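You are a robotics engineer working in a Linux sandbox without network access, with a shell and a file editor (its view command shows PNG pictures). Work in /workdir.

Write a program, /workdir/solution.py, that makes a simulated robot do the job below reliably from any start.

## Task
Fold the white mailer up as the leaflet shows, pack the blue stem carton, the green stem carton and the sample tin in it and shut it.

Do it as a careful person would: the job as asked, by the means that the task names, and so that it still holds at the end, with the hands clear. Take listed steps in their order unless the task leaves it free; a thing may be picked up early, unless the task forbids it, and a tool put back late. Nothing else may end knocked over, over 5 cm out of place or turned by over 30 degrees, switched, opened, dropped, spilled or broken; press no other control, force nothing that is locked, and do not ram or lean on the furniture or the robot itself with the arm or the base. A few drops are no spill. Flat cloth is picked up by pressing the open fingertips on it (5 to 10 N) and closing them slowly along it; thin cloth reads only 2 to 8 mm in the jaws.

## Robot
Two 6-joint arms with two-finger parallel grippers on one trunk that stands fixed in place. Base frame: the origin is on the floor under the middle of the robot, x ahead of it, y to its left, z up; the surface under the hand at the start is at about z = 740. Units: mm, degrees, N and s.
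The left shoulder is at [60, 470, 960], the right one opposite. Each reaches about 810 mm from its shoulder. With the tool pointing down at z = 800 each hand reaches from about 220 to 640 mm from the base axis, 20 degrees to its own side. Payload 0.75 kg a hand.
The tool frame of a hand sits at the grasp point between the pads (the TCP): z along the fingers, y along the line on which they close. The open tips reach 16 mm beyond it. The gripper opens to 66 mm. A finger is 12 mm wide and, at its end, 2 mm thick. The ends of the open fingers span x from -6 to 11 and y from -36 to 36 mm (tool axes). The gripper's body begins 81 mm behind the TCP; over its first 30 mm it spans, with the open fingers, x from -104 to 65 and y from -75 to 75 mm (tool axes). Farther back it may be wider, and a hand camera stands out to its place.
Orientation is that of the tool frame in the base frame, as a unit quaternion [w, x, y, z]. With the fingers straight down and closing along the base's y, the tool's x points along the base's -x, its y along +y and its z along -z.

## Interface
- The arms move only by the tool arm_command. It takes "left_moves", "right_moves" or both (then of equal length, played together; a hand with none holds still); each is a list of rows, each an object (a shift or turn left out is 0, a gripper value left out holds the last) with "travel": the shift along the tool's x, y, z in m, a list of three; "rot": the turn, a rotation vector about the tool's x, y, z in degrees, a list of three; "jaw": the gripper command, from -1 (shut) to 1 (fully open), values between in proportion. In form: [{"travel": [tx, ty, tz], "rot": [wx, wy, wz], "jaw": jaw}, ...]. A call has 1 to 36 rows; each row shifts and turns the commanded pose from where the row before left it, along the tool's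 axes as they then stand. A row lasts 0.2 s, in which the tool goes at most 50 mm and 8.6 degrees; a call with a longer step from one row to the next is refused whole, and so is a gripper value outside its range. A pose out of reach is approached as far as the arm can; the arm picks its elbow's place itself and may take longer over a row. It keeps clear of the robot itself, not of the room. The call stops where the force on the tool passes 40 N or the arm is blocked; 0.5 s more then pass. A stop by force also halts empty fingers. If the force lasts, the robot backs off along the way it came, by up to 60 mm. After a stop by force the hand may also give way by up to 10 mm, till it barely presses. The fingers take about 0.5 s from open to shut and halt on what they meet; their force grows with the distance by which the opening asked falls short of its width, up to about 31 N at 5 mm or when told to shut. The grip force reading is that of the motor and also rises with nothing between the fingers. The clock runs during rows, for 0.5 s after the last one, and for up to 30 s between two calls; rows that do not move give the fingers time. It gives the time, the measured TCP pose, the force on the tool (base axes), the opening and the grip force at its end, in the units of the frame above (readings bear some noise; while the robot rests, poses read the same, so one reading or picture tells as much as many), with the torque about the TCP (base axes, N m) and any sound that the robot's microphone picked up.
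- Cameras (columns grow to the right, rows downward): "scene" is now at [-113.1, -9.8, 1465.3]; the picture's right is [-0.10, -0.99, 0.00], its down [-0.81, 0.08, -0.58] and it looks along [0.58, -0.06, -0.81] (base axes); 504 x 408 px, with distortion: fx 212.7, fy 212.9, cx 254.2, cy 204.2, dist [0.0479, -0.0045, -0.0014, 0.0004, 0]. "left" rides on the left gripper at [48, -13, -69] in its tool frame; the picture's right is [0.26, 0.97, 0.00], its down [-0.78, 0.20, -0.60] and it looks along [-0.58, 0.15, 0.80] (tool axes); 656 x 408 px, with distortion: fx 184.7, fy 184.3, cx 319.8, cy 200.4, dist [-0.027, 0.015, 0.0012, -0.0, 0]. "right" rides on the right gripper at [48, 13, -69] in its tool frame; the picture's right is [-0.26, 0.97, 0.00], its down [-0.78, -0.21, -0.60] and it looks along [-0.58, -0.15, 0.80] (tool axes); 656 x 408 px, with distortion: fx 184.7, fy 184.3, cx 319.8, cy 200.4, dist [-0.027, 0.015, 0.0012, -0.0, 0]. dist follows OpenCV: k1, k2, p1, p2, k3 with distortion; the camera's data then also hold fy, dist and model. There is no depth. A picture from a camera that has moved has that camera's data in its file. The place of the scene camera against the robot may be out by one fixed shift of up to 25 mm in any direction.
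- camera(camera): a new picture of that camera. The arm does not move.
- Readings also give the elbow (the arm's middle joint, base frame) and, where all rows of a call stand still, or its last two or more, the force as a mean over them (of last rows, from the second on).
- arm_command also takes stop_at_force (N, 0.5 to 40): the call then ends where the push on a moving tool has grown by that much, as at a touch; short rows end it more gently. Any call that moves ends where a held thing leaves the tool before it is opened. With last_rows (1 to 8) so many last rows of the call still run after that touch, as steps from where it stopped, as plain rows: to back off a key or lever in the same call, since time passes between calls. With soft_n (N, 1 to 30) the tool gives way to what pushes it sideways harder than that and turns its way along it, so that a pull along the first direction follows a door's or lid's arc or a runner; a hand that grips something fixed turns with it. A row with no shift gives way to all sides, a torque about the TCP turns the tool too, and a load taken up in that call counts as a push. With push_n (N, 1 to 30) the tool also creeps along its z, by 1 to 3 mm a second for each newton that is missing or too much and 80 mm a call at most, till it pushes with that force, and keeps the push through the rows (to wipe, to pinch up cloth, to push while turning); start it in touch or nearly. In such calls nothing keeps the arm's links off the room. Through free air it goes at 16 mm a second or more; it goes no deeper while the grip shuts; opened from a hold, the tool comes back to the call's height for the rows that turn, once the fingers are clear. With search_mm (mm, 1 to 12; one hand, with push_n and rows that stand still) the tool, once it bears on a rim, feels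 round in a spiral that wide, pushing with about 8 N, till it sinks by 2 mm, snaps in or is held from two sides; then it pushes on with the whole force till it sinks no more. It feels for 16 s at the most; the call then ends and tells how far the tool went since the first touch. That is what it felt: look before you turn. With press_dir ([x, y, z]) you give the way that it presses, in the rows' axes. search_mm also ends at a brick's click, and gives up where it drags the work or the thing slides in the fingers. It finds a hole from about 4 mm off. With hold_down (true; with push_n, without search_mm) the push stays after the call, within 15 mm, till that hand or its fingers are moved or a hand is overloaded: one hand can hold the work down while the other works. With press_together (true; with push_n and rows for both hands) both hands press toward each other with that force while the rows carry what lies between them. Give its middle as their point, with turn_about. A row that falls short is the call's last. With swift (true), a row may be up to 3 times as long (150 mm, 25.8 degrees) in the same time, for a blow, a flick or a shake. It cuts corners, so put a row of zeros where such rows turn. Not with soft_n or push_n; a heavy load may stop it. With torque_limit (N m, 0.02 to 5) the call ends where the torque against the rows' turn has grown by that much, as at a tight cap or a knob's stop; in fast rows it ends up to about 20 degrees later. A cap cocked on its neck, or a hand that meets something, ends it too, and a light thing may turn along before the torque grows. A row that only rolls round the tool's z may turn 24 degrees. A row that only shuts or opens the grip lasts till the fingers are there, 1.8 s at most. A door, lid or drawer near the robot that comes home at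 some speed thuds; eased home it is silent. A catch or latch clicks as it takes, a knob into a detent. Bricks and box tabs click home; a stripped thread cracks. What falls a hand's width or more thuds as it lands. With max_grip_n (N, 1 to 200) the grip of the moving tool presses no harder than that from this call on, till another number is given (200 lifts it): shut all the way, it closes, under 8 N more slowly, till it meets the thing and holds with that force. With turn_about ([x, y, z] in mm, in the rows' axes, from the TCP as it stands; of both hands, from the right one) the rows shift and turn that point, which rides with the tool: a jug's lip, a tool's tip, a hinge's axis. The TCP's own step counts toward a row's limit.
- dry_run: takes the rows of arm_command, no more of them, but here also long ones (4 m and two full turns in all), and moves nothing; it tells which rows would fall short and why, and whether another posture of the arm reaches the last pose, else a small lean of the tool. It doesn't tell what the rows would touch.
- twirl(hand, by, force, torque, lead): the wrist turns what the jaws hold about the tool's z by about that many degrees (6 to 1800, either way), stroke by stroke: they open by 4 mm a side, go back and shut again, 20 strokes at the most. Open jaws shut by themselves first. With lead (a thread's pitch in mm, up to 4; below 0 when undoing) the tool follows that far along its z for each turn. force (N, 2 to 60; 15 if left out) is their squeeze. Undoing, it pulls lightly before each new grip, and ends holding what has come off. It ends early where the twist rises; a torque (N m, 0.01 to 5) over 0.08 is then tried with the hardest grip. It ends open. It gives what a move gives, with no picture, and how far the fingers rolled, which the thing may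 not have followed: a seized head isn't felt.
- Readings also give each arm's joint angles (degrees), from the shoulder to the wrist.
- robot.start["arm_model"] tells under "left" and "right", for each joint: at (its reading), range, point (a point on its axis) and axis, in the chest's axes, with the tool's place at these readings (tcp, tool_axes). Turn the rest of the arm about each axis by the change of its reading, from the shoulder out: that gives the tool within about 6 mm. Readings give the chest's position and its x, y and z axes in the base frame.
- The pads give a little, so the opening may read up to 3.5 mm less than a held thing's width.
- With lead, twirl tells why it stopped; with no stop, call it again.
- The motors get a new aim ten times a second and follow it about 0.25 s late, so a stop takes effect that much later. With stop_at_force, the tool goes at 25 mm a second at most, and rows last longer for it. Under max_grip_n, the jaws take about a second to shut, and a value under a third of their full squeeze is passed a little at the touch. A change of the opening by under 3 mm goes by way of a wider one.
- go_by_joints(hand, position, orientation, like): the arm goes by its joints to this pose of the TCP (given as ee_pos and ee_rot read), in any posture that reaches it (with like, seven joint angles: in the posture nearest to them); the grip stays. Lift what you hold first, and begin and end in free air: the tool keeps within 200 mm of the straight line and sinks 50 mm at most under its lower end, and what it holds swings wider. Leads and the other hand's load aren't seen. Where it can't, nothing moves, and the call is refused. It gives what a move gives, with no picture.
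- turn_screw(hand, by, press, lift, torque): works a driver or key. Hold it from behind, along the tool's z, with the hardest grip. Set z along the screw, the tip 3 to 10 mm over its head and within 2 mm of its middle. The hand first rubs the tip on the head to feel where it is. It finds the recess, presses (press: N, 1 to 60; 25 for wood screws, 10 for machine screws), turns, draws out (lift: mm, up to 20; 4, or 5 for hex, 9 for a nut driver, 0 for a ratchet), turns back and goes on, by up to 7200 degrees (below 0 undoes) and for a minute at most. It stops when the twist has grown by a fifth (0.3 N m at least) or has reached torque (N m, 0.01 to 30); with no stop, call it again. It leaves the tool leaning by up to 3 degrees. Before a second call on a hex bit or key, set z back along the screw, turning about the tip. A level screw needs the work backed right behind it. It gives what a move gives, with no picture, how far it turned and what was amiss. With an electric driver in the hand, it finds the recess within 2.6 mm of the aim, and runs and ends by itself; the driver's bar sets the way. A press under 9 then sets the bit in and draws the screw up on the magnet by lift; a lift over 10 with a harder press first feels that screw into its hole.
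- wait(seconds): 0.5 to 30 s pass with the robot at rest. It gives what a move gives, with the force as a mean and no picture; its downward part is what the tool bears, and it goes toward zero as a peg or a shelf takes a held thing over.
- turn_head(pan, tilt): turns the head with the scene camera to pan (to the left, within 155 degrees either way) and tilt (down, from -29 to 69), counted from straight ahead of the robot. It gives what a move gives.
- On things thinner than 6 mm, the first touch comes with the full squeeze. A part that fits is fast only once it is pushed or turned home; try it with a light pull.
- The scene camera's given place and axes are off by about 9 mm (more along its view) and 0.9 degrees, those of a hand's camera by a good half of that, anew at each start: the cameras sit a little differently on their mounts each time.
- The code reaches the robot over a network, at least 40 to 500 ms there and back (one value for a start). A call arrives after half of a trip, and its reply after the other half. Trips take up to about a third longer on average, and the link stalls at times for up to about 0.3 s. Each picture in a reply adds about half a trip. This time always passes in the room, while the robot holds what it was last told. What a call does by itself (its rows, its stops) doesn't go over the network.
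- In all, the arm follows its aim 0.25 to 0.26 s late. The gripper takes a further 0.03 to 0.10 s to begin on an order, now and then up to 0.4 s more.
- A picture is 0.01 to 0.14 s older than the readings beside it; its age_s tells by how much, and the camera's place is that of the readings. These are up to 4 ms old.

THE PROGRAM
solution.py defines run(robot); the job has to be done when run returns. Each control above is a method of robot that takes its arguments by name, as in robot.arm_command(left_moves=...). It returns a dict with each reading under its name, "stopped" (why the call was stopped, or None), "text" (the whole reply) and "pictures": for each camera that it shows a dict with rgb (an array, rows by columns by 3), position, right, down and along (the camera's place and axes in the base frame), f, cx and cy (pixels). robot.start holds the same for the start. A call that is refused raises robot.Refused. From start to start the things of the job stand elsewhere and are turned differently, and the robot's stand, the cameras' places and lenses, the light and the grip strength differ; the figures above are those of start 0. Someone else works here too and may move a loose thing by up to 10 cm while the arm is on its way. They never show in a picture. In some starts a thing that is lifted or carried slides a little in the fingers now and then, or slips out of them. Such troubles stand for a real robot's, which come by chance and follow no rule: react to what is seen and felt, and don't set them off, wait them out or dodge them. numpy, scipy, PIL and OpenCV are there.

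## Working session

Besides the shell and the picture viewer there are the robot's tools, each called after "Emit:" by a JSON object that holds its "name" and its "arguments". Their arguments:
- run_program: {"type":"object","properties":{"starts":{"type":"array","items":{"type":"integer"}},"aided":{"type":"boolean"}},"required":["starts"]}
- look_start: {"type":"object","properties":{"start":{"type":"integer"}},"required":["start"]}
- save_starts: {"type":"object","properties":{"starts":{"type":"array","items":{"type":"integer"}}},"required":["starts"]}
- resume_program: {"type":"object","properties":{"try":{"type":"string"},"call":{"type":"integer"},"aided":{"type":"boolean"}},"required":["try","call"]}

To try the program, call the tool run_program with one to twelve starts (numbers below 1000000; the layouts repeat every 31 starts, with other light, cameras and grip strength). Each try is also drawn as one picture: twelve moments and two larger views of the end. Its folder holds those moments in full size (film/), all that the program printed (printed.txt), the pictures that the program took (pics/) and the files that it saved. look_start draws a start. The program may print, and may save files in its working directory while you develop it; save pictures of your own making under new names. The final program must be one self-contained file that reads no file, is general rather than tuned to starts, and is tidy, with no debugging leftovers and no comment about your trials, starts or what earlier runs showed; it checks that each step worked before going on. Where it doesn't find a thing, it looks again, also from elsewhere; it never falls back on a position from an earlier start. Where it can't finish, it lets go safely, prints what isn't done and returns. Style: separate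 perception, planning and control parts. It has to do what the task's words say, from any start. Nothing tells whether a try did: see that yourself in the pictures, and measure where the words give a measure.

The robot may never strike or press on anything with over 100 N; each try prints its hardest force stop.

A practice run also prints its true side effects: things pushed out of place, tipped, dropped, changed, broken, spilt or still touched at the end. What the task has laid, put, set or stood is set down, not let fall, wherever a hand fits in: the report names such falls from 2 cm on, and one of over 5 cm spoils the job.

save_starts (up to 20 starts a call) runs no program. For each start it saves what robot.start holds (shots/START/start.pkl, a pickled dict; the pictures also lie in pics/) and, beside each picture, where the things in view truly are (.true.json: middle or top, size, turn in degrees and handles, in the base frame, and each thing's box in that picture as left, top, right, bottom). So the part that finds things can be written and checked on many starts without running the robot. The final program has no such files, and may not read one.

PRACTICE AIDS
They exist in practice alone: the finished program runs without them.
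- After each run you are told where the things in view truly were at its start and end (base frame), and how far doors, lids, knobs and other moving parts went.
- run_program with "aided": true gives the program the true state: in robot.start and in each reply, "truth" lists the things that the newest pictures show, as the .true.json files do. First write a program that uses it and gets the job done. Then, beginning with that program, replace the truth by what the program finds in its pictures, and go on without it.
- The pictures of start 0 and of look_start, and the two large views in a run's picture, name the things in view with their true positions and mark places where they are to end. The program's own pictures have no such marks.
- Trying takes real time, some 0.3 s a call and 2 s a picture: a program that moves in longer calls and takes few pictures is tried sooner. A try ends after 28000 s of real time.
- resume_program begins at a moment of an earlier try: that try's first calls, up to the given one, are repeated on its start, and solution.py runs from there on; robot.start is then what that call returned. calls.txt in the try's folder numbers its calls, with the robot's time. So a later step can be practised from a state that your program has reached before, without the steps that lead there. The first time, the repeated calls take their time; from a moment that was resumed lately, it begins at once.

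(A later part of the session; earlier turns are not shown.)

```bash
cd /workdir; ls; wc -l src/*; ls runs | tail -15; cat s; cat o
```

```text
build.py
ck
dev
final.py
o
old
pics
runs
s
shots
solution.py
src
start0
summ.py
   112 src/00_head.py
    95 src/10_card.py
    27 src/15_things.py
   141 src/20_arm.py
   448 src/30_vision.py
    67 src/35_things.py
   250 src/40_control.py
   183 src/50_plan.py
   195 src/55_folds.py
   126 src/57_table.py
   321 src/60_workplace.py
   449 src/70_job.py
  2414 total
066_start108
066_start110
066_start111
066_start112
067_start110
068_start110
068_start112
068_start51
068_start52
068_start53
068_start54
068_start55
068_start56
068_start57
068_start58
#!/bin/bash
# s RUN: compact step summary
for d in /workdir/runs/${1}_*; do echo "== ${d##*/}"; grep -v "look\|spot\|far -\|click" $d/out.txt | sed -E 's/ t[0-9]+ real[0-9]*//; s/the //g; s/stopped in row [0-9]+ //; s/: force on tool.*/ 40N/; s/: held thing.*/ held/; s/Trouble while trying to [^:]*/TROUBLE/; s/ (stem carton|wall|ear in|flap)//g; s/^# //; s/right/R/g; s/left/L/g; s/fold //; s/sample //' | grep -v "put green aside\|put tin aside\|find mailer" | cut -c1-130 | tr '\n' '|' ; echo; done; date +%T
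#!/bin/bash
d=$(ls -d /workdir/runs/* | tail -1); n=$(basename $d | cut -d_ -f1); for d in /workdir/runs/${n}_*; do echo "== $d"; cat $d/out.txt; done; date +%T
```

```bash
cd /workdir; cat src/70_job.py
```

```text
# ======================================================================
# The job: its steps
# ======================================================================


class Job:
    """The steps of the leaflet; each is repeated until the cameras show that it has worked."""

    def __init__(self, robot):
        self.work = Workplace(robot)
        self.hands = self.work.hands
        self.troubles = StepFailed, robot.Refused
        self.locked = set()
        self.laid_straight = self.lid_pressed = False

    @property
    def mailer(self):
        return self.work.mailer

    def steps(self):
        """What each step is for, the test of it, and the action with its arguments."""
        def folded(name, angle):
            return lambda: self.mailer[name] >= angle

        def packed(thing):
            return lambda: thing.place is not None and lies_clear_inside(self.mailer, thing)

        work = self.work
        yield "find the mailer", lambda: work.calibrated, work.calibrate
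        for thing in work.things:
            yield f"put the {thing.name} aside", functools.partial(self.is_aside, thing), self.put_aside, thing
        yield "lay the blank straight", lambda: self.laid_straight, self.lay_straight
        for wall in ("back", "front"):
            yield f"raise the {wall} wall", folded(wall, 37), self.raise_wall, wall
        for wall in ("back", "front"):
            yield f"stand the {wall} wall up", folded(wall, 84), self.crease_wall, wall
        for side in ("right", "left"):
            for wall in ("back", "front"):
                yield f"fold the {side} {wall} ear in", folded(f"{side} {wall} ear", 72), self.fold_ear, side, wall
            yield f"lock the {side} side wall", functools.partial(self.locked.__contains__, side), self.close_side, side
        for thing in work.things:
            yield f"fetch the {thing.name} from behind the lid", functools.partial(self.is_at_hand, thing), self.fetch, thing
        yield "bend the lid back", lambda: self.mailer["lid"] < -37, self.bend_lid_back
        first, second, tin = work.things
        yield f"pack the {first.name}", packed(first), self.pack, first
        yield f"push the {first.name} to the back", functools.partial(self.is_at_back, first), self.push_to_back, first
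        for thing in (second, tin):
            yield f"pack the {thing.name}", packed(thing), self.pack, thing
        yield "crease the tuck flap", lambda: self.mailer["tuck"] > 58 and self.mailer["lid"] > -12, self.crease_tuck
        for side in HANDS:
            yield f"fold the {side} wing in", folded(f"{side} wing", 85), self.fold_wing, side
        yield "lower the lid", folded("lid", 40), self.lower_lid
        yield "tuck the flap in", folded("lid", 70), self.tuck_flap_in
        yield "press the lid home", self.is_shut, self.press_lid

    def do(self, what, is_done, action, *arguments):
        leeway = WORKABLE
        for _ in range(ATTEMPTS):
            if is_done():
                return
            try:
                self.keep_home(leeway)
                action(*arguments)
            except self.troubles as trouble:
                print(f"Trouble while trying to {what}: {trouble}")
                self.recover()
                leeway = NEAR
        if not is_done():
            raise StepFailed(f"{ATTEMPTS} attempts were not enough")

    def free_hands(self):
        """Let go of everything and take the hands away."""
        for hand in sorted(HANDS, key=lambda hand: self.work.holds[hand] is not None):
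            with contextlib.suppress(*self.troubles):
                self.work.let_go(hand)
                arm = self.hands[hand]
                if distance(arm.goal_pose, parking_pose(hand)) > 20:
                    self.hands.grip(hand, arm.opening + 10, max_grip_n=200)
                    self.work.back_off(hand, 70)
            with contextlib.suppress(*self.troubles):
                if self.mailer is not None:
                    self.work.park(hand)

    def recover(self):
        """After a mishap: take the hands away and look at the whole mailer afresh."""
        self.free_hands()
        if self.work.calibrated:
            with contextlib.suppress(*self.troubles):
                self.work.look("scene")
                for hand in HANDS:
                    self.work.approach(hand, shifted(viewpoint(self.mailer, hand), 30 * UP), FULL_OPENING)
                loose = [name for name in self.work.look(*HANDS, "scene").doubts() if not self.is_fixed(name)]
                if loose:
                    self.work.look(*HANDS, "scene", expect={name: (-55, self.mailer[name], 105) for name in loose})

    def is_fixed(self, crease):
        if crease in WAY:
            return bool(self.locked)
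        return crease.split()[0] in self.locked and "wing" not in crease

    # ---- making room

    def is_aside(self, thing):
        return thing.place is not None and not is_in_the_way(self.mailer, thing.block())

    def put_aside(self, thing):
        work = self.work
        if thing.place is None:
            work.search(thing)
        if not self.is_aside(thing):
            hand = work.pick_up(thing)
            place = waiting_place(self.mailer, thing, work.blocks(thing))
            work.carry(hand, thing, lambda: place, thing.width + 20)

    def is_home(self, leeway):
        shift, twist = leeway
        return distance(self.mailer.frame, Mailer(HOME).frame) < shift and abs(self.mailer["yaw"] - HOME["yaw"]) < twist

    def slide_home(self, leeway):
        """Draw the mailer over the table under the fingertips of both hands."""
        def plan():
            return {hand: sliding_pose(self.mailer, hand, hands[hand].model) for hand in HANDS}

        work, hands = self.work, self.hands
        for _ in range(4):
            far = {hand: (shifted(spot, 45 * UP), opening) for hand, (spot, opening) in plan().items()
                   if np.linalg.norm(difference(hands[hand].goal_pose, shifted(spot, 45 * UP))) > 35}
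            for hand in sorted(far, key=lambda hand: work.holds[hand] is None):
                work.approach(hand, *far[hand])
            if far:
                work.look(*HANDS, "scene")
            spots = {hand: spot for hand, (spot, _) in plan().items()}
            motion = next_slide(self.mailer, work.blocks()).frame @ inverse(self.mailer.frame)
            hands.follow({hand: [shifted(spots[hand], 7 * UP)] for hand in HANDS})
            for hand in self.locked:
                hands.settle(hand, 1.5, 2)
            hands.follow({hand: [spots[hand]] for hand in HANDS}, pace=3, push=-9 * UP)
            hands.follow({hand: [motion @ spots[hand]] for hand in HANDS}, pace=6, push=-9 * UP)
            hands.follow({hand: [shifted(motion @ spots[hand], height * UP) for height in (15, 45)] for hand in HANDS})
            work.look(*HANDS, "scene")
            if self.is_home(leeway):
                return

    def lay_straight(self):
        self.slide_home(EXACT)
        self.laid_straight = self.is_home(EXACT)

    def keep_home(self, leeway):
        """Bring a mailer that has strayed back to where both hands reach all of it."""
        if self.laid_straight and not self.is_home(leeway) and not any(10 < self.mailer[f"{side} outer"] < 80 for side in HANDS):
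            self.slide_home(NEAR)

    # ---- front and back walls

    def raise_wall(self, wall):
        """Curl a wall's ear up, slide a finger under it to the wall, and lift the wall."""
        work, hands, ear, way = self.work, self.hands, f"right {wall} ear", WAY[wall]
        work.hold_down("left", *{"back": ((5, 5), (27, -55, 125)), "front": ((10, 6), (37, 0, 180))}[wall], force=15.5)
        work.brace("left")
        for _ in range(4):
            if self.mailer[ear] < 6.5 and self.mailer[wall] < 10:
                work.lift_edge("right", ear, (135.1, way * 75), *((44, 11) if self.mailer[ear] < 2.5 else (34, 6)))
                work.withdraw("right", 70)
                work.look("right", expect={ear: (-1, 8, 30)})
        if self.mailer[ear] < 6.5 and self.mailer[wall] < 10:
            return
        mailer, y, inward = self.mailer, WEDGE_Y[wall], -self.mailer.frame[:3, 0]
        work.approach("right", wedging(mailer, 145, way * 88, 40), FULL_OPENING)
        hands.move("right", wedging(mailer, 142, way * 88, 8))
        hands.move("right", wedging(mailer, 141, way * 88, 1.5), pace=3)
        hands.settle("right", 1.5)
        hands.move("right", wedging(mailer, 122, way * 90, 2), pace=4)
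        if (hands["right"].goal_pose - hands["right"].pose)[:3, 3] @ inward < 8:
            hands.move("right", wedging(mailer, 100, y, 2.5), wedging(mailer, 80, y, 2.5), wedging(mailer, 73, y, 3),
                       pace=4, push=[0 * UP, 0 * UP, 2 * UP + 4 * inward])
            x = np.clip((inverse(mailer.frame) @ hands["right"].pose)[0, 3] + 14, 72, 78)
            angles = angles_between(15, 100)
            pushes = [folding_force(mailer.changed({wall: angle}), wall, wall, (x, y)) + (x - 72) * inward for angle in angles]
            hands.move("right", *[prying(mailer, wall, angle, x) for angle in angles], pace=3, push=pushes)
            hands.rest(SETTING_TIME)
            hands.move("right", *[prying(mailer, wall, angle, 72) for angle in angles_between(100, 45)], pace=6)
        work.back_off("right", 90)
        work.inspect("right", {wall: (-1, 50, 75), ear: (-1, 16, 35)})

    def crease_wall(self, wall):
        """Lay a wall nearly flat on the floor, so that it springs back to upright."""
        work, hands = self.work, self.hands
        work.hold_down("left", (145, 0), (40, 0, 180), height=60)
        stroke = wall_stroke(self.mailer, wall)
        if wall == "back":
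            path, pushes = laying_back_wall(self.mailer)
            work.approach("right", shifted(path[0], 60 * self.mailer.frame[:3, 0] + 30 * UP), 0)
            hands.move("right", path[0])
            hands.move("right", *path, pace=7, push=pushes)
            self.flatten(stroke)
            hands.move("right", *path[::-1][:6], pace=15)
            work.back_off("right", 60)
        else:
            start = stroke.pose(self.mailer[wall] - 8)
            work.approach("right", shifted(start, 100 * UP), 0)
            hands.move("right", start)
            work.push_round(stroke, self.mailer[wall], 140, pace=3)
            work.ease_off(stroke, self.flatten(stroke), 80)
            work.withdraw("right", 110)
        other = "front" if wall == "back" else "back"
        expect = {wall: (30, 91, 110), other: (30, self.mailer[other], 105)}
        expect.update({f"{side} {wall} ear": (-55, -20, 25) for side in HANDS})
        work.mailer = self.mailer.changed({name: likely for name, (_, likely, _) in expect.items()})
        work.approach("right", viewpoint(self.mailer, "right"), FULL_OPENING)
        work.look(*HANDS, "scene", expect=expect)

    def flatten(self, stroke):
        """Press a wall down step by step, as its crease gives way; tell the angle last aimed at."""
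        arm = self.hands[stroke.hand]
        for angle in (145, 148, 150, 152, 153, 154, 156, 158, 160):
            self.hands.move(stroke.hand, stroke.pose(angle), pace=1, push=-12 * UP)
            if wall_angle(self.mailer, stroke.name, arm.pose) > 150:
                break
        self.hands.rest(SETTING_TIME)
        return angle

    # ---- ears and side walls

    def hold_for_side(self, side):
        if OTHER[side] in self.locked:
            self.work.hold_by_side(OTHER[side])
        else:
            self.work.hold_down(OTHER[side], (52, -12), (26, -15, 90), 30, 170)

    def loose_walls(self):
        return {} if self.locked else {wall: (55, self.mailer[wall], 105) for wall in WAY}

    def fold_ear(self, side, wall):
        work, name = self.work, f"{side} {wall} ear"
        if work.holds[side] is not None:
            work.approach(side, viewpoint(self.mailer, side), FULL_OPENING)
            work.look(side, "scene", expect={f"{side} {each} ear": (-55, self.mailer[f"{side} {each} ear"], 30) for each in WAY})
        self.hold_for_side(side)
        farthest = {"back": 141, "front": 150}[wall] + 5 * (self.mailer[name] > 40)
        work.crease(ear_stroke(self.mailer, side, wall), 14, farthest, 65)
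        work.inspect(side, {name: (-45, 87, 115), **self.loose_walls()})

    def right_walls(self, side):
        """Push the front and back walls upright where they lean outward."""
        work, mailer = self.work, self.mailer
        leaning_walls = [wall for wall in ("back", "front") if mailer[wall] < 86]
        for wall in leaning_walls:
            start = righting(mailer, side, wall, mailer[wall], 8)
            work.approach(side, backed(start, 60), 0)
            self.hands.move(side, start)
            self.hands.move(side, *[righting(mailer, side, wall, angle) for angle in angles_between(mailer[wall], 97)], pace=6)
            self.hands.rest(1)
            self.hands.move(side, righting(mailer, side, wall, 80, 8), backed(start, 60), pace=8)
            work.mailer = self.mailer.changed({wall: 89})
        if leaning_walls:
            work.approach(side, viewpoint(self.mailer, side), FULL_OPENING)
            work.look(side, "scene", expect={wall: (60, self.mailer[wall], 105) for wall in WAY})

    def close_side(self, side):
        """Lift a side, roll its inner wall over the ears and rock it until its tabs click home."""
        work, outer = self.work, f"{side} outer"
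        self.hold_for_side(side)
        self.right_walls(side)
        work.brace(OTHER[side])
        for _ in range(3):
            if self.mailer[outer] < 28:
                work.lift_edge(side, outer, (SIDE[side] * 220, 0), 80, 8)
                self.hands.move(side, shifted(self.hands[side].goal_pose, 20 * UP + 70 * SIDE[side] * self.mailer.frame[:3, 0]))
                work.inspect(side, {outer: (-1, 33, 65)})
        if self.mailer[outer] >= 28:
            self.roll_side(side)
            self.lock_side(side)

    def roll_side(self, side):
        work, hands, mailer = self.work, self.hands, self.mailer
        outer, hem = mailer[f"{side} outer"], mailer[f"{side} top"] + mailer[f"{side} inner"]
        if hem < 70:
            start = hooking_side(mailer, side, outer, 12)
            path = [hooking_side(mailer, side, angle, 1) for angle in angles_between(outer, 75, 12)]
        else:
            start = shifted(rolling(mailer, side, outer - 8, hem)[0], 3 * UP)
            path = [rolling(mailer, side, angle, hem)[0] for angle in angles_between(outer, 80, 12)]
        work.approach(side, shifted(start, 70 * UP), FULL_OPENING)
        hands.move(side, start)
        hands.move(side, *path, rolling(mailer, side, 90, hem + 10)[0], pace=5)
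        hems = [angle for angle in range(30, 131, 20) if angle > hem + 10] + [150]
        poses, openings = zip(*[rolling(mailer, side, 90, angle) for angle in hems])
        hands.move(side, *poses, pace=3, opening=openings, push=[rolling_force(mailer, side, angle) for angle in hems])

    def lock_side(self, side):
        work, hands, clicks = self.work, self.hands, self.hands.clicks
        hands.move(side, clamping_side(self.mailer, side, 76, 6), pace=3, opening=[30])
        hands.move(side, clamping_side(self.mailer, side, 85, 3), pace=1.5, opening=[0])
        hands.grip(side, 0)
        for tilt in (-5, 3, -5, 3, -6, 5, -7, 6):
            if hands.clicks < clicks + 2:
                hands.move(side, clamping_side(self.mailer, side, 85, tilt))
        hands.move(side, clamping_side(self.mailer, side, 85, 0))
        hands.close_gently(side, 30)
        work.withdraw(side, 110)
        outer, top, inner = (90, 81, 98) if hands.clicks > clicks else (58, 52, 52)
        work.mailer = self.mailer.changed({f"{side} top": top, f"{side} back ear": 90, f"{side} front ear": 90})
        work.inspect(side, {f"{side} outer": (30, outer, 95), f"{side} inner": (0, inner, 105)})
        if self.mailer[f"{side} outer"] > 84 and self.mailer[f"{side} top"] + self.mailer[f"{side} inner"] > 170:
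            self.locked.add(side)

    # ---- packing

    def is_at_hand(self, thing):
        return thing.place is not None and not is_behind_lid(self.mailer, thing)

    def fetch(self, thing):
        work = self.work
        if thing.place is None:
            work.search(thing)
        if not self.is_at_hand(thing):
            hand = work.pick_up(thing)
            place = place_beside(self.mailer, hand)
            work.carry(hand, thing, lambda: place, thing.width + 20)

    def bend_lid_back(self):
        """The upright lid would stand in the way of a hand that reaches to the floor."""
        self.work.hold_by_side("right")
        self.work.crease(lid_back_stroke(self.mailer, "left"), 8, -76, -32)
        self.work.inspect("left", {"lid": (-70, -46, 10)})

    def pack(self, thing):
        """The cartons go side by side on the floor, and the tin goes on top of them."""
        work = self.work
        if thing.place is None:
            work.search(thing)
        work.park(OTHER[work.nearest_hand(thing.place[:3, 3])])
        hand = work.pick_up(thing)
        work.look("scene")
        first, second, _ = work.things
        if thing.is_round:
            x, y, _ = apply(inverse(self.mailer.frame), (first.place + second.place)[:3, 3] / 2)
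            spot = np.clip(x, -20, 20), np.clip(y, 0, 8), HALF_THICK + first.height
        else:
            spot = 0, 2 if thing is first else -8, HALF_THICK
        work.carry(hand, thing, lambda: self.mailer.frame @ pose(spot), thing.width + 5)
        work.look(hand, "scene")

    def is_at_back(self, carton):
        return apply(inverse(self.mailer.frame), carton.block())[:, 1].mean() > FLOOR_Y - carton.width / 2 - 8

    def push_to_back(self, carton):
        def at(y, z):
            return nudging(self.mailer, "left", (x, y, z))

        work, hands = self.work, self.hands
        corners = apply(inverse(self.mailer.frame), carton.block())
        x, near, far = corners[:, 0].mean(), max(corners[:, 1].min() - 8, -24), FLOOR_Y - carton.width - 5
        work.approach("left", at(near, 90), 0)
        hands.move("left", at(near, 30))
        hands.settle("left", 1.5)
        hands.move("left", at(near, 10), at(far, 10), pace=4)
        hands.settle("left", 1.5, 1)
        hands.move("left", at(far - 6, 12), at(0, 100), pace=15)
        hands.grip("left", FULL_OPENING)
        work.look("left", "scene")
        work.spot("left", carton, self.mailer.frame[:3, 3], carton.place[2, 3])

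    # ---- shutting

    def crease_tuck(self):
        """Pinch the tuck flap from the side, stand the lid up by it and fold it over."""
        work, hands = self.work, self.hands
        work.hold_by_front("right")
        mailer, lid, tuck = self.mailer, self.mailer["lid"], self.mailer["tuck"]
        work.approach("left", pinching_tuck(mailer, "left", lid, tuck, -30), 50)
        hands.move("left", pinching_tuck(mailer, "left", lid, tuck))
        hands.settle("left")
        hands.close_gently("left", 0)
        states = [(angle, tuck) for angle in angles_between(lid, 4)] + [(4, angle) for angle in angles_between(tuck, 124)]
        hands.move("left", *[pinching_tuck(mailer, "left", *state) for state in states + [(10, 124), (16, 124)]], pace=5)
        hands.rest(SETTING_TIME)
        states = [(8, 124)] + [(1, angle) for angle in angles_between(124, 74)]
        hands.move("left", *[pinching_tuck(mailer, "left", *state) for state in states], pace=6)
        hands.close_gently("left", 36)
        work.back_off("left", 80)
        work.inspect("left", {"tuck": (-5, 72, 105), "lid": (-50, 0, 25)})

    def fold_wing(self, side):
        work, name = self.work, f"{side} wing"
        work.approach(side, viewpoint(self.mailer, side), FULL_OPENING)
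        work.look(side, "scene", expect={name: (-25, self.mailer[name], self.mailer[name] + 25)})
        work.hold_by_front(OTHER[side])
        work.crease(wing_stroke(self.mailer, side), 16, 148 + 2 * (self.mailer[name] > 40), 60)
        work.inspect(side, {name: (-5, 88, 115), "lid": (-25, self.mailer["lid"], 25)})

    def lower_lid(self):
        self.work.hold_by_side("left", BESIDE_LID)
        self.work.crease(lid_down_stroke(self.mailer, "right"), 6, 78, 35)
        self.work.inspect("right", {"lid": (-15, 46, 70)})

    def tuck_flap_in(self):
        """Bend the tuck flap under the lid with one finger while the other presses the lid down."""
        work, hands = self.work, self.hands
        work.hold_by_side("left", BESIDE_LID)
        mailer = self.mailer
        start = straddling(mailer, "right", mailer["lid"], mailer["tuck"], 34, 12)[0]
        work.approach("right", backed(start, 70), FULL_OPENING)
        hands.move("right", backed(start, 3))
        hands.settle("right")
        poses, openings, pushes = zip(*[straddling(mailer, "right", *state) for state in TUCKING])
        hands.move("right", *poses, pace=2.5, push=pushes, opening=openings)
        hands.move("right", *[pressing_lid(mailer, "right", angle) for angle in (72, 80, 86, 89)],
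                   pace=2.5, push=np.outer((4, 5, 6, 7), -UP), opening=[LID_PRESS_OPENING] * 4)
        work.withdraw("right", 150)
        work.approach("right", viewpoint(self.mailer, "right"), FULL_OPENING)
        work.look("right", "scene", expect={"lid": (30, 85, 96), "tuck": (60, 92, 110)})

    def is_shut(self):
        return self.lid_pressed and self.mailer["back"] + self.mailer["lid"] > 177

    def press_lid(self):
        """Hold the lid down till its crease has taken, and draw it forward so that the flap wedges."""
        work, hands = self.work, self.hands
        work.hold_by_side("left", BESIDE_LID)
        mailer = self.mailer.changed({"back": 90})
        angles = angles_between(min(self.mailer["back"] + self.mailer["lid"] - 96, 80), 90)
        work.approach("right", shifted(pressing_lid(mailer, "right", angles[0]), 40 * UP), LID_PRESS_OPENING)
        hands.move("right", pressing_lid(mailer, "right", angles[0]))
        hands.move("right", *[pressing_lid(mailer, "right", angle) for angle in angles],
                   pace=2.5, push=np.linspace(0 * UP, -10 * UP, len(angles)))
        hands.lean_on("right", -12 * UP - 6 * mailer.frame[:3, 1])
        hands.rest(25)
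        hands.lean_on("right", -3 * UP - 2 * mailer.frame[:3, 1])
        work.withdraw("right", 120)
        self.lid_pressed = True
        for hand in ("right", "left"):
            work.approach(hand, viewpoint(self.mailer, hand), FULL_OPENING)
        work.mailer = self.mailer.changed({"back": 90})
        work.look(*HANDS, "scene", expect={"lid": (30, 90, 96), "tuck": (60, 89, 110)})


def run(robot):
    job = Job(robot)
    steps = list(job.steps())
    try:
        while steps:
            job.do(*steps[0])
            steps.pop(0)
        print("The mailer is folded, packed and shut.")
    except StepFailed as trouble:
        print(f"Stopped, since {trouble}. Not done: " + "; ".join(step[0] for step in steps) + ".")
    finally:
        job.free_hands()
```

```bash
cd /workdir; cat src/60_workplace.py
```

```text
# ======================================================================
# The job: looking, moving about and holding
# ======================================================================


class Workplace:
    """The robot's hands and cameras, and what it knows of the mailer and the things."""

    def __init__(self, robot):
        self.robot = robot
        self.hands = Hands(robot)
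        self.mailer, self.calibrated = None, False
        self.things = things_to_pack()
        self.holds = dict.fromkeys(HANDS)
        self.scene_step = np.zeros(6)

    # ---- looking

    def view(self, camera, spread=(0.5, 0.15)):
        picture = self.robot.camera(camera=camera)["pictures"][camera]
        if camera == "scene":
            view = View(picture, nudged(reported_camera(picture), self.scene_step), spread)
        else:
            view = View(picture, self.hands[camera].model.camera(self.hands[camera].joints), spread)
        for hand, arm in self.hands.arms.items():
            blocks = arm.model.blocks(arm.joints, arm.opening)
            view.hide(blocks[:4] if hand == camera else blocks)
        return view

    def sight_flat_blank(self):
        for pan, tilt in ((-10, 52), (5, 60), (-25, 45)):
            self.hands.take(self.robot.turn_head(pan=pan, tilt=tilt))
            scene = self.view("scene", (9, 0.9))
            fit = find_flat_blank(scene)
            if fit.agreement > 0.7:
                return scene, fit.mailer
        raise StepFailed("the flat mailer is not to be seen")

    def survey(self, hand, calibration):
        """Look at the blank from all round with one hand's camera; tell how often it was seen well."""
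        arm, views, seen = self.hands[hand], [], 0
        for target in survey_poses(arm.model, calibration.mailer):
            if arm.model.posture(target) is None:
                continue
            self.approach(hand, target, FULL_OPENING)
            views.append(self.view(hand, (10, 6 if seen < 3 else 2)))
            fit = locate_camera(views[-1], calibration.mailer)
            if fit.agreement > 0.85 and fit.found.sum() > 100:
                calibration.add_sighting(hand, arm.joints, fit)
                calibration.solve()
                seen += 1
        calibration.add_mount(hand, *locate_fingers(views, arm.model.camera_mount, arm.opening))
        self.park(hand)
        return seen

    def calibrate(self):
        """Learn the errors of the arms and the cameras from the flat blank."""
        for hand in HANDS:
            self.hands.restart_at(hand, parking_pose(hand))
        for _ in range(3):
            scene, blank = self.sight_flat_blank()
            self.mailer = blank
            calibration = Calibration({hand: self.hands[hand].model for hand in HANDS}, blank)
            seen = [self.survey(hand, calibration) for hand in ("right", "left")]
            if min(seen) >= 6 and distance(self.sight_flat_blank()[1].frame, blank.frame) < 4 and calibration.solve().max() < 2:
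                self.mailer, self.calibrated = calibration.mailer, True
                self.scene_step = difference(locate_camera(scene, self.mailer).cameras[0], scene.reported)
                return
        raise StepFailed("the cameras do not agree on where the mailer lies")

    def look(self, *cameras, expect=None):
        """Bring the mailer's model up to date; `expect` gives the least, likely and greatest angle of changed creases."""
        expect = expect or {}
        guess = self.mailer.changed({name: likely for name, (_, likely, _) in expect.items()})
        ranges = {name: (least, greatest) for name, (least, _, greatest) in expect.items()}
        views = {camera: self.view(camera) for camera in cameras}
        fit = refit_mailer(list(views.values()), guess, ranges)
        if fit.agreement < 0.6:
            views = [views.get(camera) or self.view(camera) for camera in ("scene", *HANDS)]
            fits = [refit_mailer(views, start, ranges) for start in (guess, search_mailer(views[0], guess, ranges))]
            fit = max(fits, key=lambda each: each.agreement)
        if fit.agreement < 0.45:
            raise StepFailed("the mailer does not look as it should")
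        self.mailer = fit.mailer.changed({name: guess[name] for name in CREASES if not fit.confirms(name)})
        return fit

    def inspect(self, hand, expect):
        """See what a hand has done, from a second place too if the first crease named does not show."""
        self.hands.grip(hand, FULL_OPENING)
        if not self.look(hand, "scene", expect=expect).confirms(next(iter(expect))):
            self.approach(hand, viewpoint(self.mailer, hand), FULL_OPENING)
            self.look(*HANDS, "scene", expect=expect)

    def blocks(self, but=None):
        return [thing.block() for thing in self.things if thing is not but and thing.place is not None]

    def spot(self, hand, thing, around, floor):
        """Look for a thing near a point with a hand's camera."""
        place = find_thing(self.view(hand), thing, around - 150, around + 150, floor, 1.0)
        thing.place = thing.place if place is None else place
        return place is not None

    def search(self, thing):
        """Look for a thing all over the table: with the scene camera, then with the hands' cameras."""
        self.park()
        thing.place = find_thing(self.view("scene"), thing, *TABLE_CORNERS, TABLE_Z, 2.0)
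        for x, y in ((self.mailer["x"], self.mailer["y"]), (340, -350), (520, -330), (520, -150), (340, 150), (520, 150)):
            if thing.place is None:
                point = np.array((x, y, TABLE_Z))
                hand = self.nearest_hand(point)
                place = pose(point + 110 * UP, turn(UP * bearing(point - self.hands[hand].model.shoulder)))
                self.approach(hand, grasp_pose(self.hands[hand].model, place), FULL_OPENING)
                self.spot(hand, thing, point, TABLE_Z)
                self.park()
        if thing.place is None:
            raise StepFailed(f"the {thing.name} is not to be seen")

    # ---- moving about

    def nearest_hand(self, point):
        return min(HANDS, key=lambda hand: np.linalg.norm(point - self.hands[hand].model.shoulder))

    def withdraw(self, hand, height):
        here = self.hands[hand].goal_pose
        self.hands.move(hand, shifted(here, 10 * UP), pace=SLOW)
        self.hands.move(hand, shifted(here, max(11, TABLE_Z + height - here[2, 3]) * UP), pace=25)

    def back_off(self, hand, length):
        self.hands.move(hand, backed(self.hands[hand].goal_pose, length))

    def approach(self, hand, target, opening):
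        """Go to a pose in free air, round whatever stands in the way."""
        self.let_go(hand)
        arm, frame = self.hands[hand], self.mailer.frame
        here, aside = arm.goal_pose, SIDE[hand] * frame[:3, 0]
        beside = frame @ pose((SIDE[hand] * 240, -30, 170), leaning(hand, 10, 0, 250))
        shifts = [60 * UP, 80 * aside + 40 * UP, 140 * UP, 170 * aside + 60 * UP]
        detours = [[shifted(here, shift), shifted(target, shift)] for shift in shifts] + [[beside]]
        detours += [[shifted(here, shift), beside] + last for shift in shifts for last in ([], [shifted(target, 70 * UP)])]
        surroundings = Surroundings(arm, self.hands[OTHER[hand]], self.mailer, self.blocks())
        self.hands.swing(hand, surroundings.route(target, opening, detours), opening)

    def line_up(self, hand, plan, height, opening):
        """Go above a pose that `plan` lays out on the mailer, and make sure that the mailer is still there."""
        for _ in range(3):
            target = plan()
            self.approach(hand, shifted(target, height * UP), opening)
            self.look(*[hand] + ["scene"] * (opening < FULL_OPENING))
            if distance(plan(), target) < 8:
                return plan()
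        raise StepFailed("the mailer does not stay in its place")

    def park(self, *hands):
        for hand in hands or sorted(HANDS, key=lambda hand: self.holds[hand] is not None):
            if distance(self.hands[hand].goal_pose, parking_pose(hand)) > 20:
                self.approach(hand, parking_pose(hand), FULL_OPENING)

    # ---- holding the mailer

    def is_holding(self, hand, hold):
        arm = self.hands[hand]
        return self.holds[hand] == hold and distance(arm.pose, arm.goal_pose) < 8 and abs((arm.pose - arm.goal_pose)[2, 3]) < 4.5

    def let_go(self, hand):
        hold, self.holds[hand] = self.holds[hand], None
        if hold == "front wall":
            self.hands.lean_on(hand, np.zeros(3))
            self.hands.close_gently(hand, 24)
            right, back, _ = self.mailer.frame[:3, :3].T
            self.hands.move(hand, nudged(self.hands[hand].goal_pose, np.r_[4 * back + 35 * UP, 16 * right]))
        if hold is not None:
            self.withdraw(hand, 115)

    def hold_down(self, hand, spot, lean, opening=40, height=110, force=18):
        """Press the card on the table with both fingertips."""
        if not self.is_holding(hand, spot):
            target = self.line_up(hand, lambda: pressing(self.mailer, hand, spot, leaning(hand, *lean), opening), height, opening)
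            self.holds[hand] = spot
            self.hands.move(hand, shifted(target, 8 * UP), pace=25)
            self.hands.move(hand, target, pace=3, push=-force * UP)

    def hold_by_side(self, hand, hold=ON_SIDE_WALL):
        """Press the mailer on the table by the top of a finished side wall."""
        for _ in range(3):
            if self.is_holding(hand, hold):
                return
            target = self.line_up(hand, lambda: pressing_side(self.mailer, hand, hold), 40, hold[2])
            self.holds[hand] = hold
            self.hands.move(hand, shifted(target, 7 * UP))
            self.hands.settle(hand)
            self.hands.move(hand, target, pace=2)
            self.hands.lean_on(hand, -3 * SIDE[hand] * self.mailer.frame[:3, 0] - 25 * UP)
        if not self.is_holding(hand, hold):
            raise StepFailed(f"the {hand} hand slips off the side wall")

    def hold_by_front(self, hand):
        """Clamp the front wall and press the floor behind it on the table."""
        if not self.is_holding(hand, "front wall"):
            self.line_up(hand, lambda: astride_front(self.mailer, hand, WALL), 25, 34)
            above, halfway, target = (astride_front(self.mailer, hand, height) for height in (WALL + 8, 38, 0))
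            self.holds[hand] = "front wall"
            self.hands.move(hand, above)
            self.hands.settle(hand, 2, 1)
            self.hands.move(hand, halfway, shifted(target, 6 * UP), pace=8, opening=[30, 20])
            self.hands.settle(hand)
            self.hands.close_gently(hand, 5)
            self.hands.move(hand, target, pace=2)
            self.hands.lean_on(hand, -22 * UP)
            self.hands.grip(hand, 0)
        if not self.is_holding(hand, "front wall"):
            raise StepFailed(f"the {hand} hand did not get down astride the front wall")

    def brace(self, hand):
        """Let the holding hand lean against a push from the other side."""
        arm = self.hands[hand]
        self.hands.move(hand, arm.goal_pose, push=arm.push * UP - 3 * SIDE[hand] * self.mailer.frame[:3, 0])

    # ---- working the card

    def push_round(self, stroke, first, last, pace=4.0):
        angles = angles_between(first, last)
        self.hands.move(stroke.hand, *map(stroke.pose, angles), pace=pace, push=list(map(stroke.force, angles)))

    def ease_off(self, stroke, first, last):
        self.hands.move(stroke.hand, *map(stroke.pose, angles_between(first, last)), pace=6)

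    def crease(self, stroke, lead, farthest, slack):
        """Fold a panel far enough and long enough for it to keep part of the fold."""
        first = self.mailer[stroke.name]
        start = stroke.pose(first + stroke.face * lead)
        self.approach(stroke.hand, backed(start, 65), 0)
        self.hands.move(stroke.hand, start)
        self.push_round(stroke, first, farthest)
        self.hands.rest(SETTING_TIME)
        self.ease_off(stroke, farthest, slack)
        self.back_off(stroke.hand, 80)

    def lift_edge(self, hand, name, spot, angle, press):
        """Carry the free edge of a flat panel upward on the pad of a finger that presses against it."""
        def beside():
            return edge_path(self.mailer, name, spot, rotation, [self.mailer[name]], -3, FULL_OPENING)[0]

        rotation = leaning(hand, 12.4, 0, 270)
        start = self.line_up(hand, beside, 80, FULL_OPENING)
        self.hands.move(hand, shifted(start, 8 * UP), pace=20)
        self.hands.move(hand, start, pace=2.5, push=-2 * UP)
        opening = FULL_OPENING - 2 * (press + 3)
        self.hands.close_gently(hand, opening)
        angles = angles_between(self.mailer[name] + 5, angle)
        self.hands.move(hand, *edge_path(self.mailer, name, spot, rotation, angles, press, opening), pace=2, push=UP)
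        self.hands.grip(hand, FULL_OPENING)

    # ---- handling the things

    def grasp_for(self, hand, thing):
        return best_grasp(self.hands[hand].model, thing, obstacle_points(self.mailer, self.blocks(thing)))

    def pick_up(self, thing):
        """Take hold of a thing; give the hand that holds it."""
        for _ in range(ATTEMPTS):
            if thing.place is None:
                self.search(thing)
            expected = thing.place
            hand = self.nearest_hand(expected[:3, 3])
            self.approach(hand, shifted(self.grasp_for(hand, thing), 90 * UP), FULL_OPENING)
            if not self.spot(hand, thing, expected[:3, 3], expected[2, 3]):
                thing.place = None
            elif distance(thing.place, expected) < 25:
                grasp = self.grasp_for(hand, thing)
                self.hands.move(hand, shifted(grasp, (thing.height + 8) * UP), opening=thing.width + 22)
                self.hands.settle(hand, 2)
                self.hands.move(hand, grasp, pace=SLOW)
                if distance(self.hands[hand].pose, grasp) < 7:
                    self.hands.settle(hand, 1.5, 1)
                    self.hands.grip(hand, 0, max_grip_n=15)
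                    if self.has_hold_of(hand, thing):
                        thing.place = pose(thing.place[:3, 3], turn(UP * bearing(-grasp[:3, 0])))
                        return hand
                self.release(hand, thing.width + 22)
        raise StepFailed(f"the {thing.name} could not be picked up")

    def has_hold_of(self, hand, thing):
        return abs(self.hands[hand].opening - thing.width) < 5

    def release(self, hand, opening):
        self.hands.grip(hand, opening, max_grip_n=200)
        self.withdraw(hand, 100)

    def carry(self, hand, thing, plan, opening):
        """Carry the held thing to the place that `plan` gives and set it down; after a mishap, take it back."""
        start, planned, thing.place = thing.place, plan(), None
        grip = inverse(start) @ self.hands[hand].goal_pose
        place = handier_way_round(self.hands[hand].model, start, planned, grip)
        way_back = [shifted(start @ grip, 10 * UP)]
        try:
            for waypoint in carrying_path(self.mailer, hand, start, place):
                self.hands.move(hand, waypoint @ grip)
                way_back.insert(0, waypoint @ grip)
                if not self.has_hold_of(hand, thing):
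                    self.release(hand, FULL_OPENING)
                    return
            self.look("scene")
            if distance(plan(), planned) > 25:
                raise StepFailed("the mailer has moved")
            if distance(plan(), planned) > 4:
                above, place = (plan() @ inverse(planned) @ each for each in (way_back[0], place))
                self.hands.move(hand, above)
        except StepFailed:
            self.hands.move(hand, *way_back)
            self.set_down(hand, thing, start, grip, thing.width + 20)
            raise
        self.set_down(hand, thing, place, grip, opening)

    def set_down(self, hand, thing, place, grip, opening):
        """Lower the held thing till it bears, let go and see where it lies."""
        self.hands.settle(hand, 1.5, 2)
        self.hands.move(hand, shifted(place @ grip, 7 * UP), pace=10)
        self.hands.move(hand, shifted(place @ grip, -2 * UP), pace=2.5, push=-UP)
        self.release(hand, opening)
        self.hands.grip(hand, FULL_OPENING)
        self.spot(hand, thing, place[:3, 3], place[2, 3])
```

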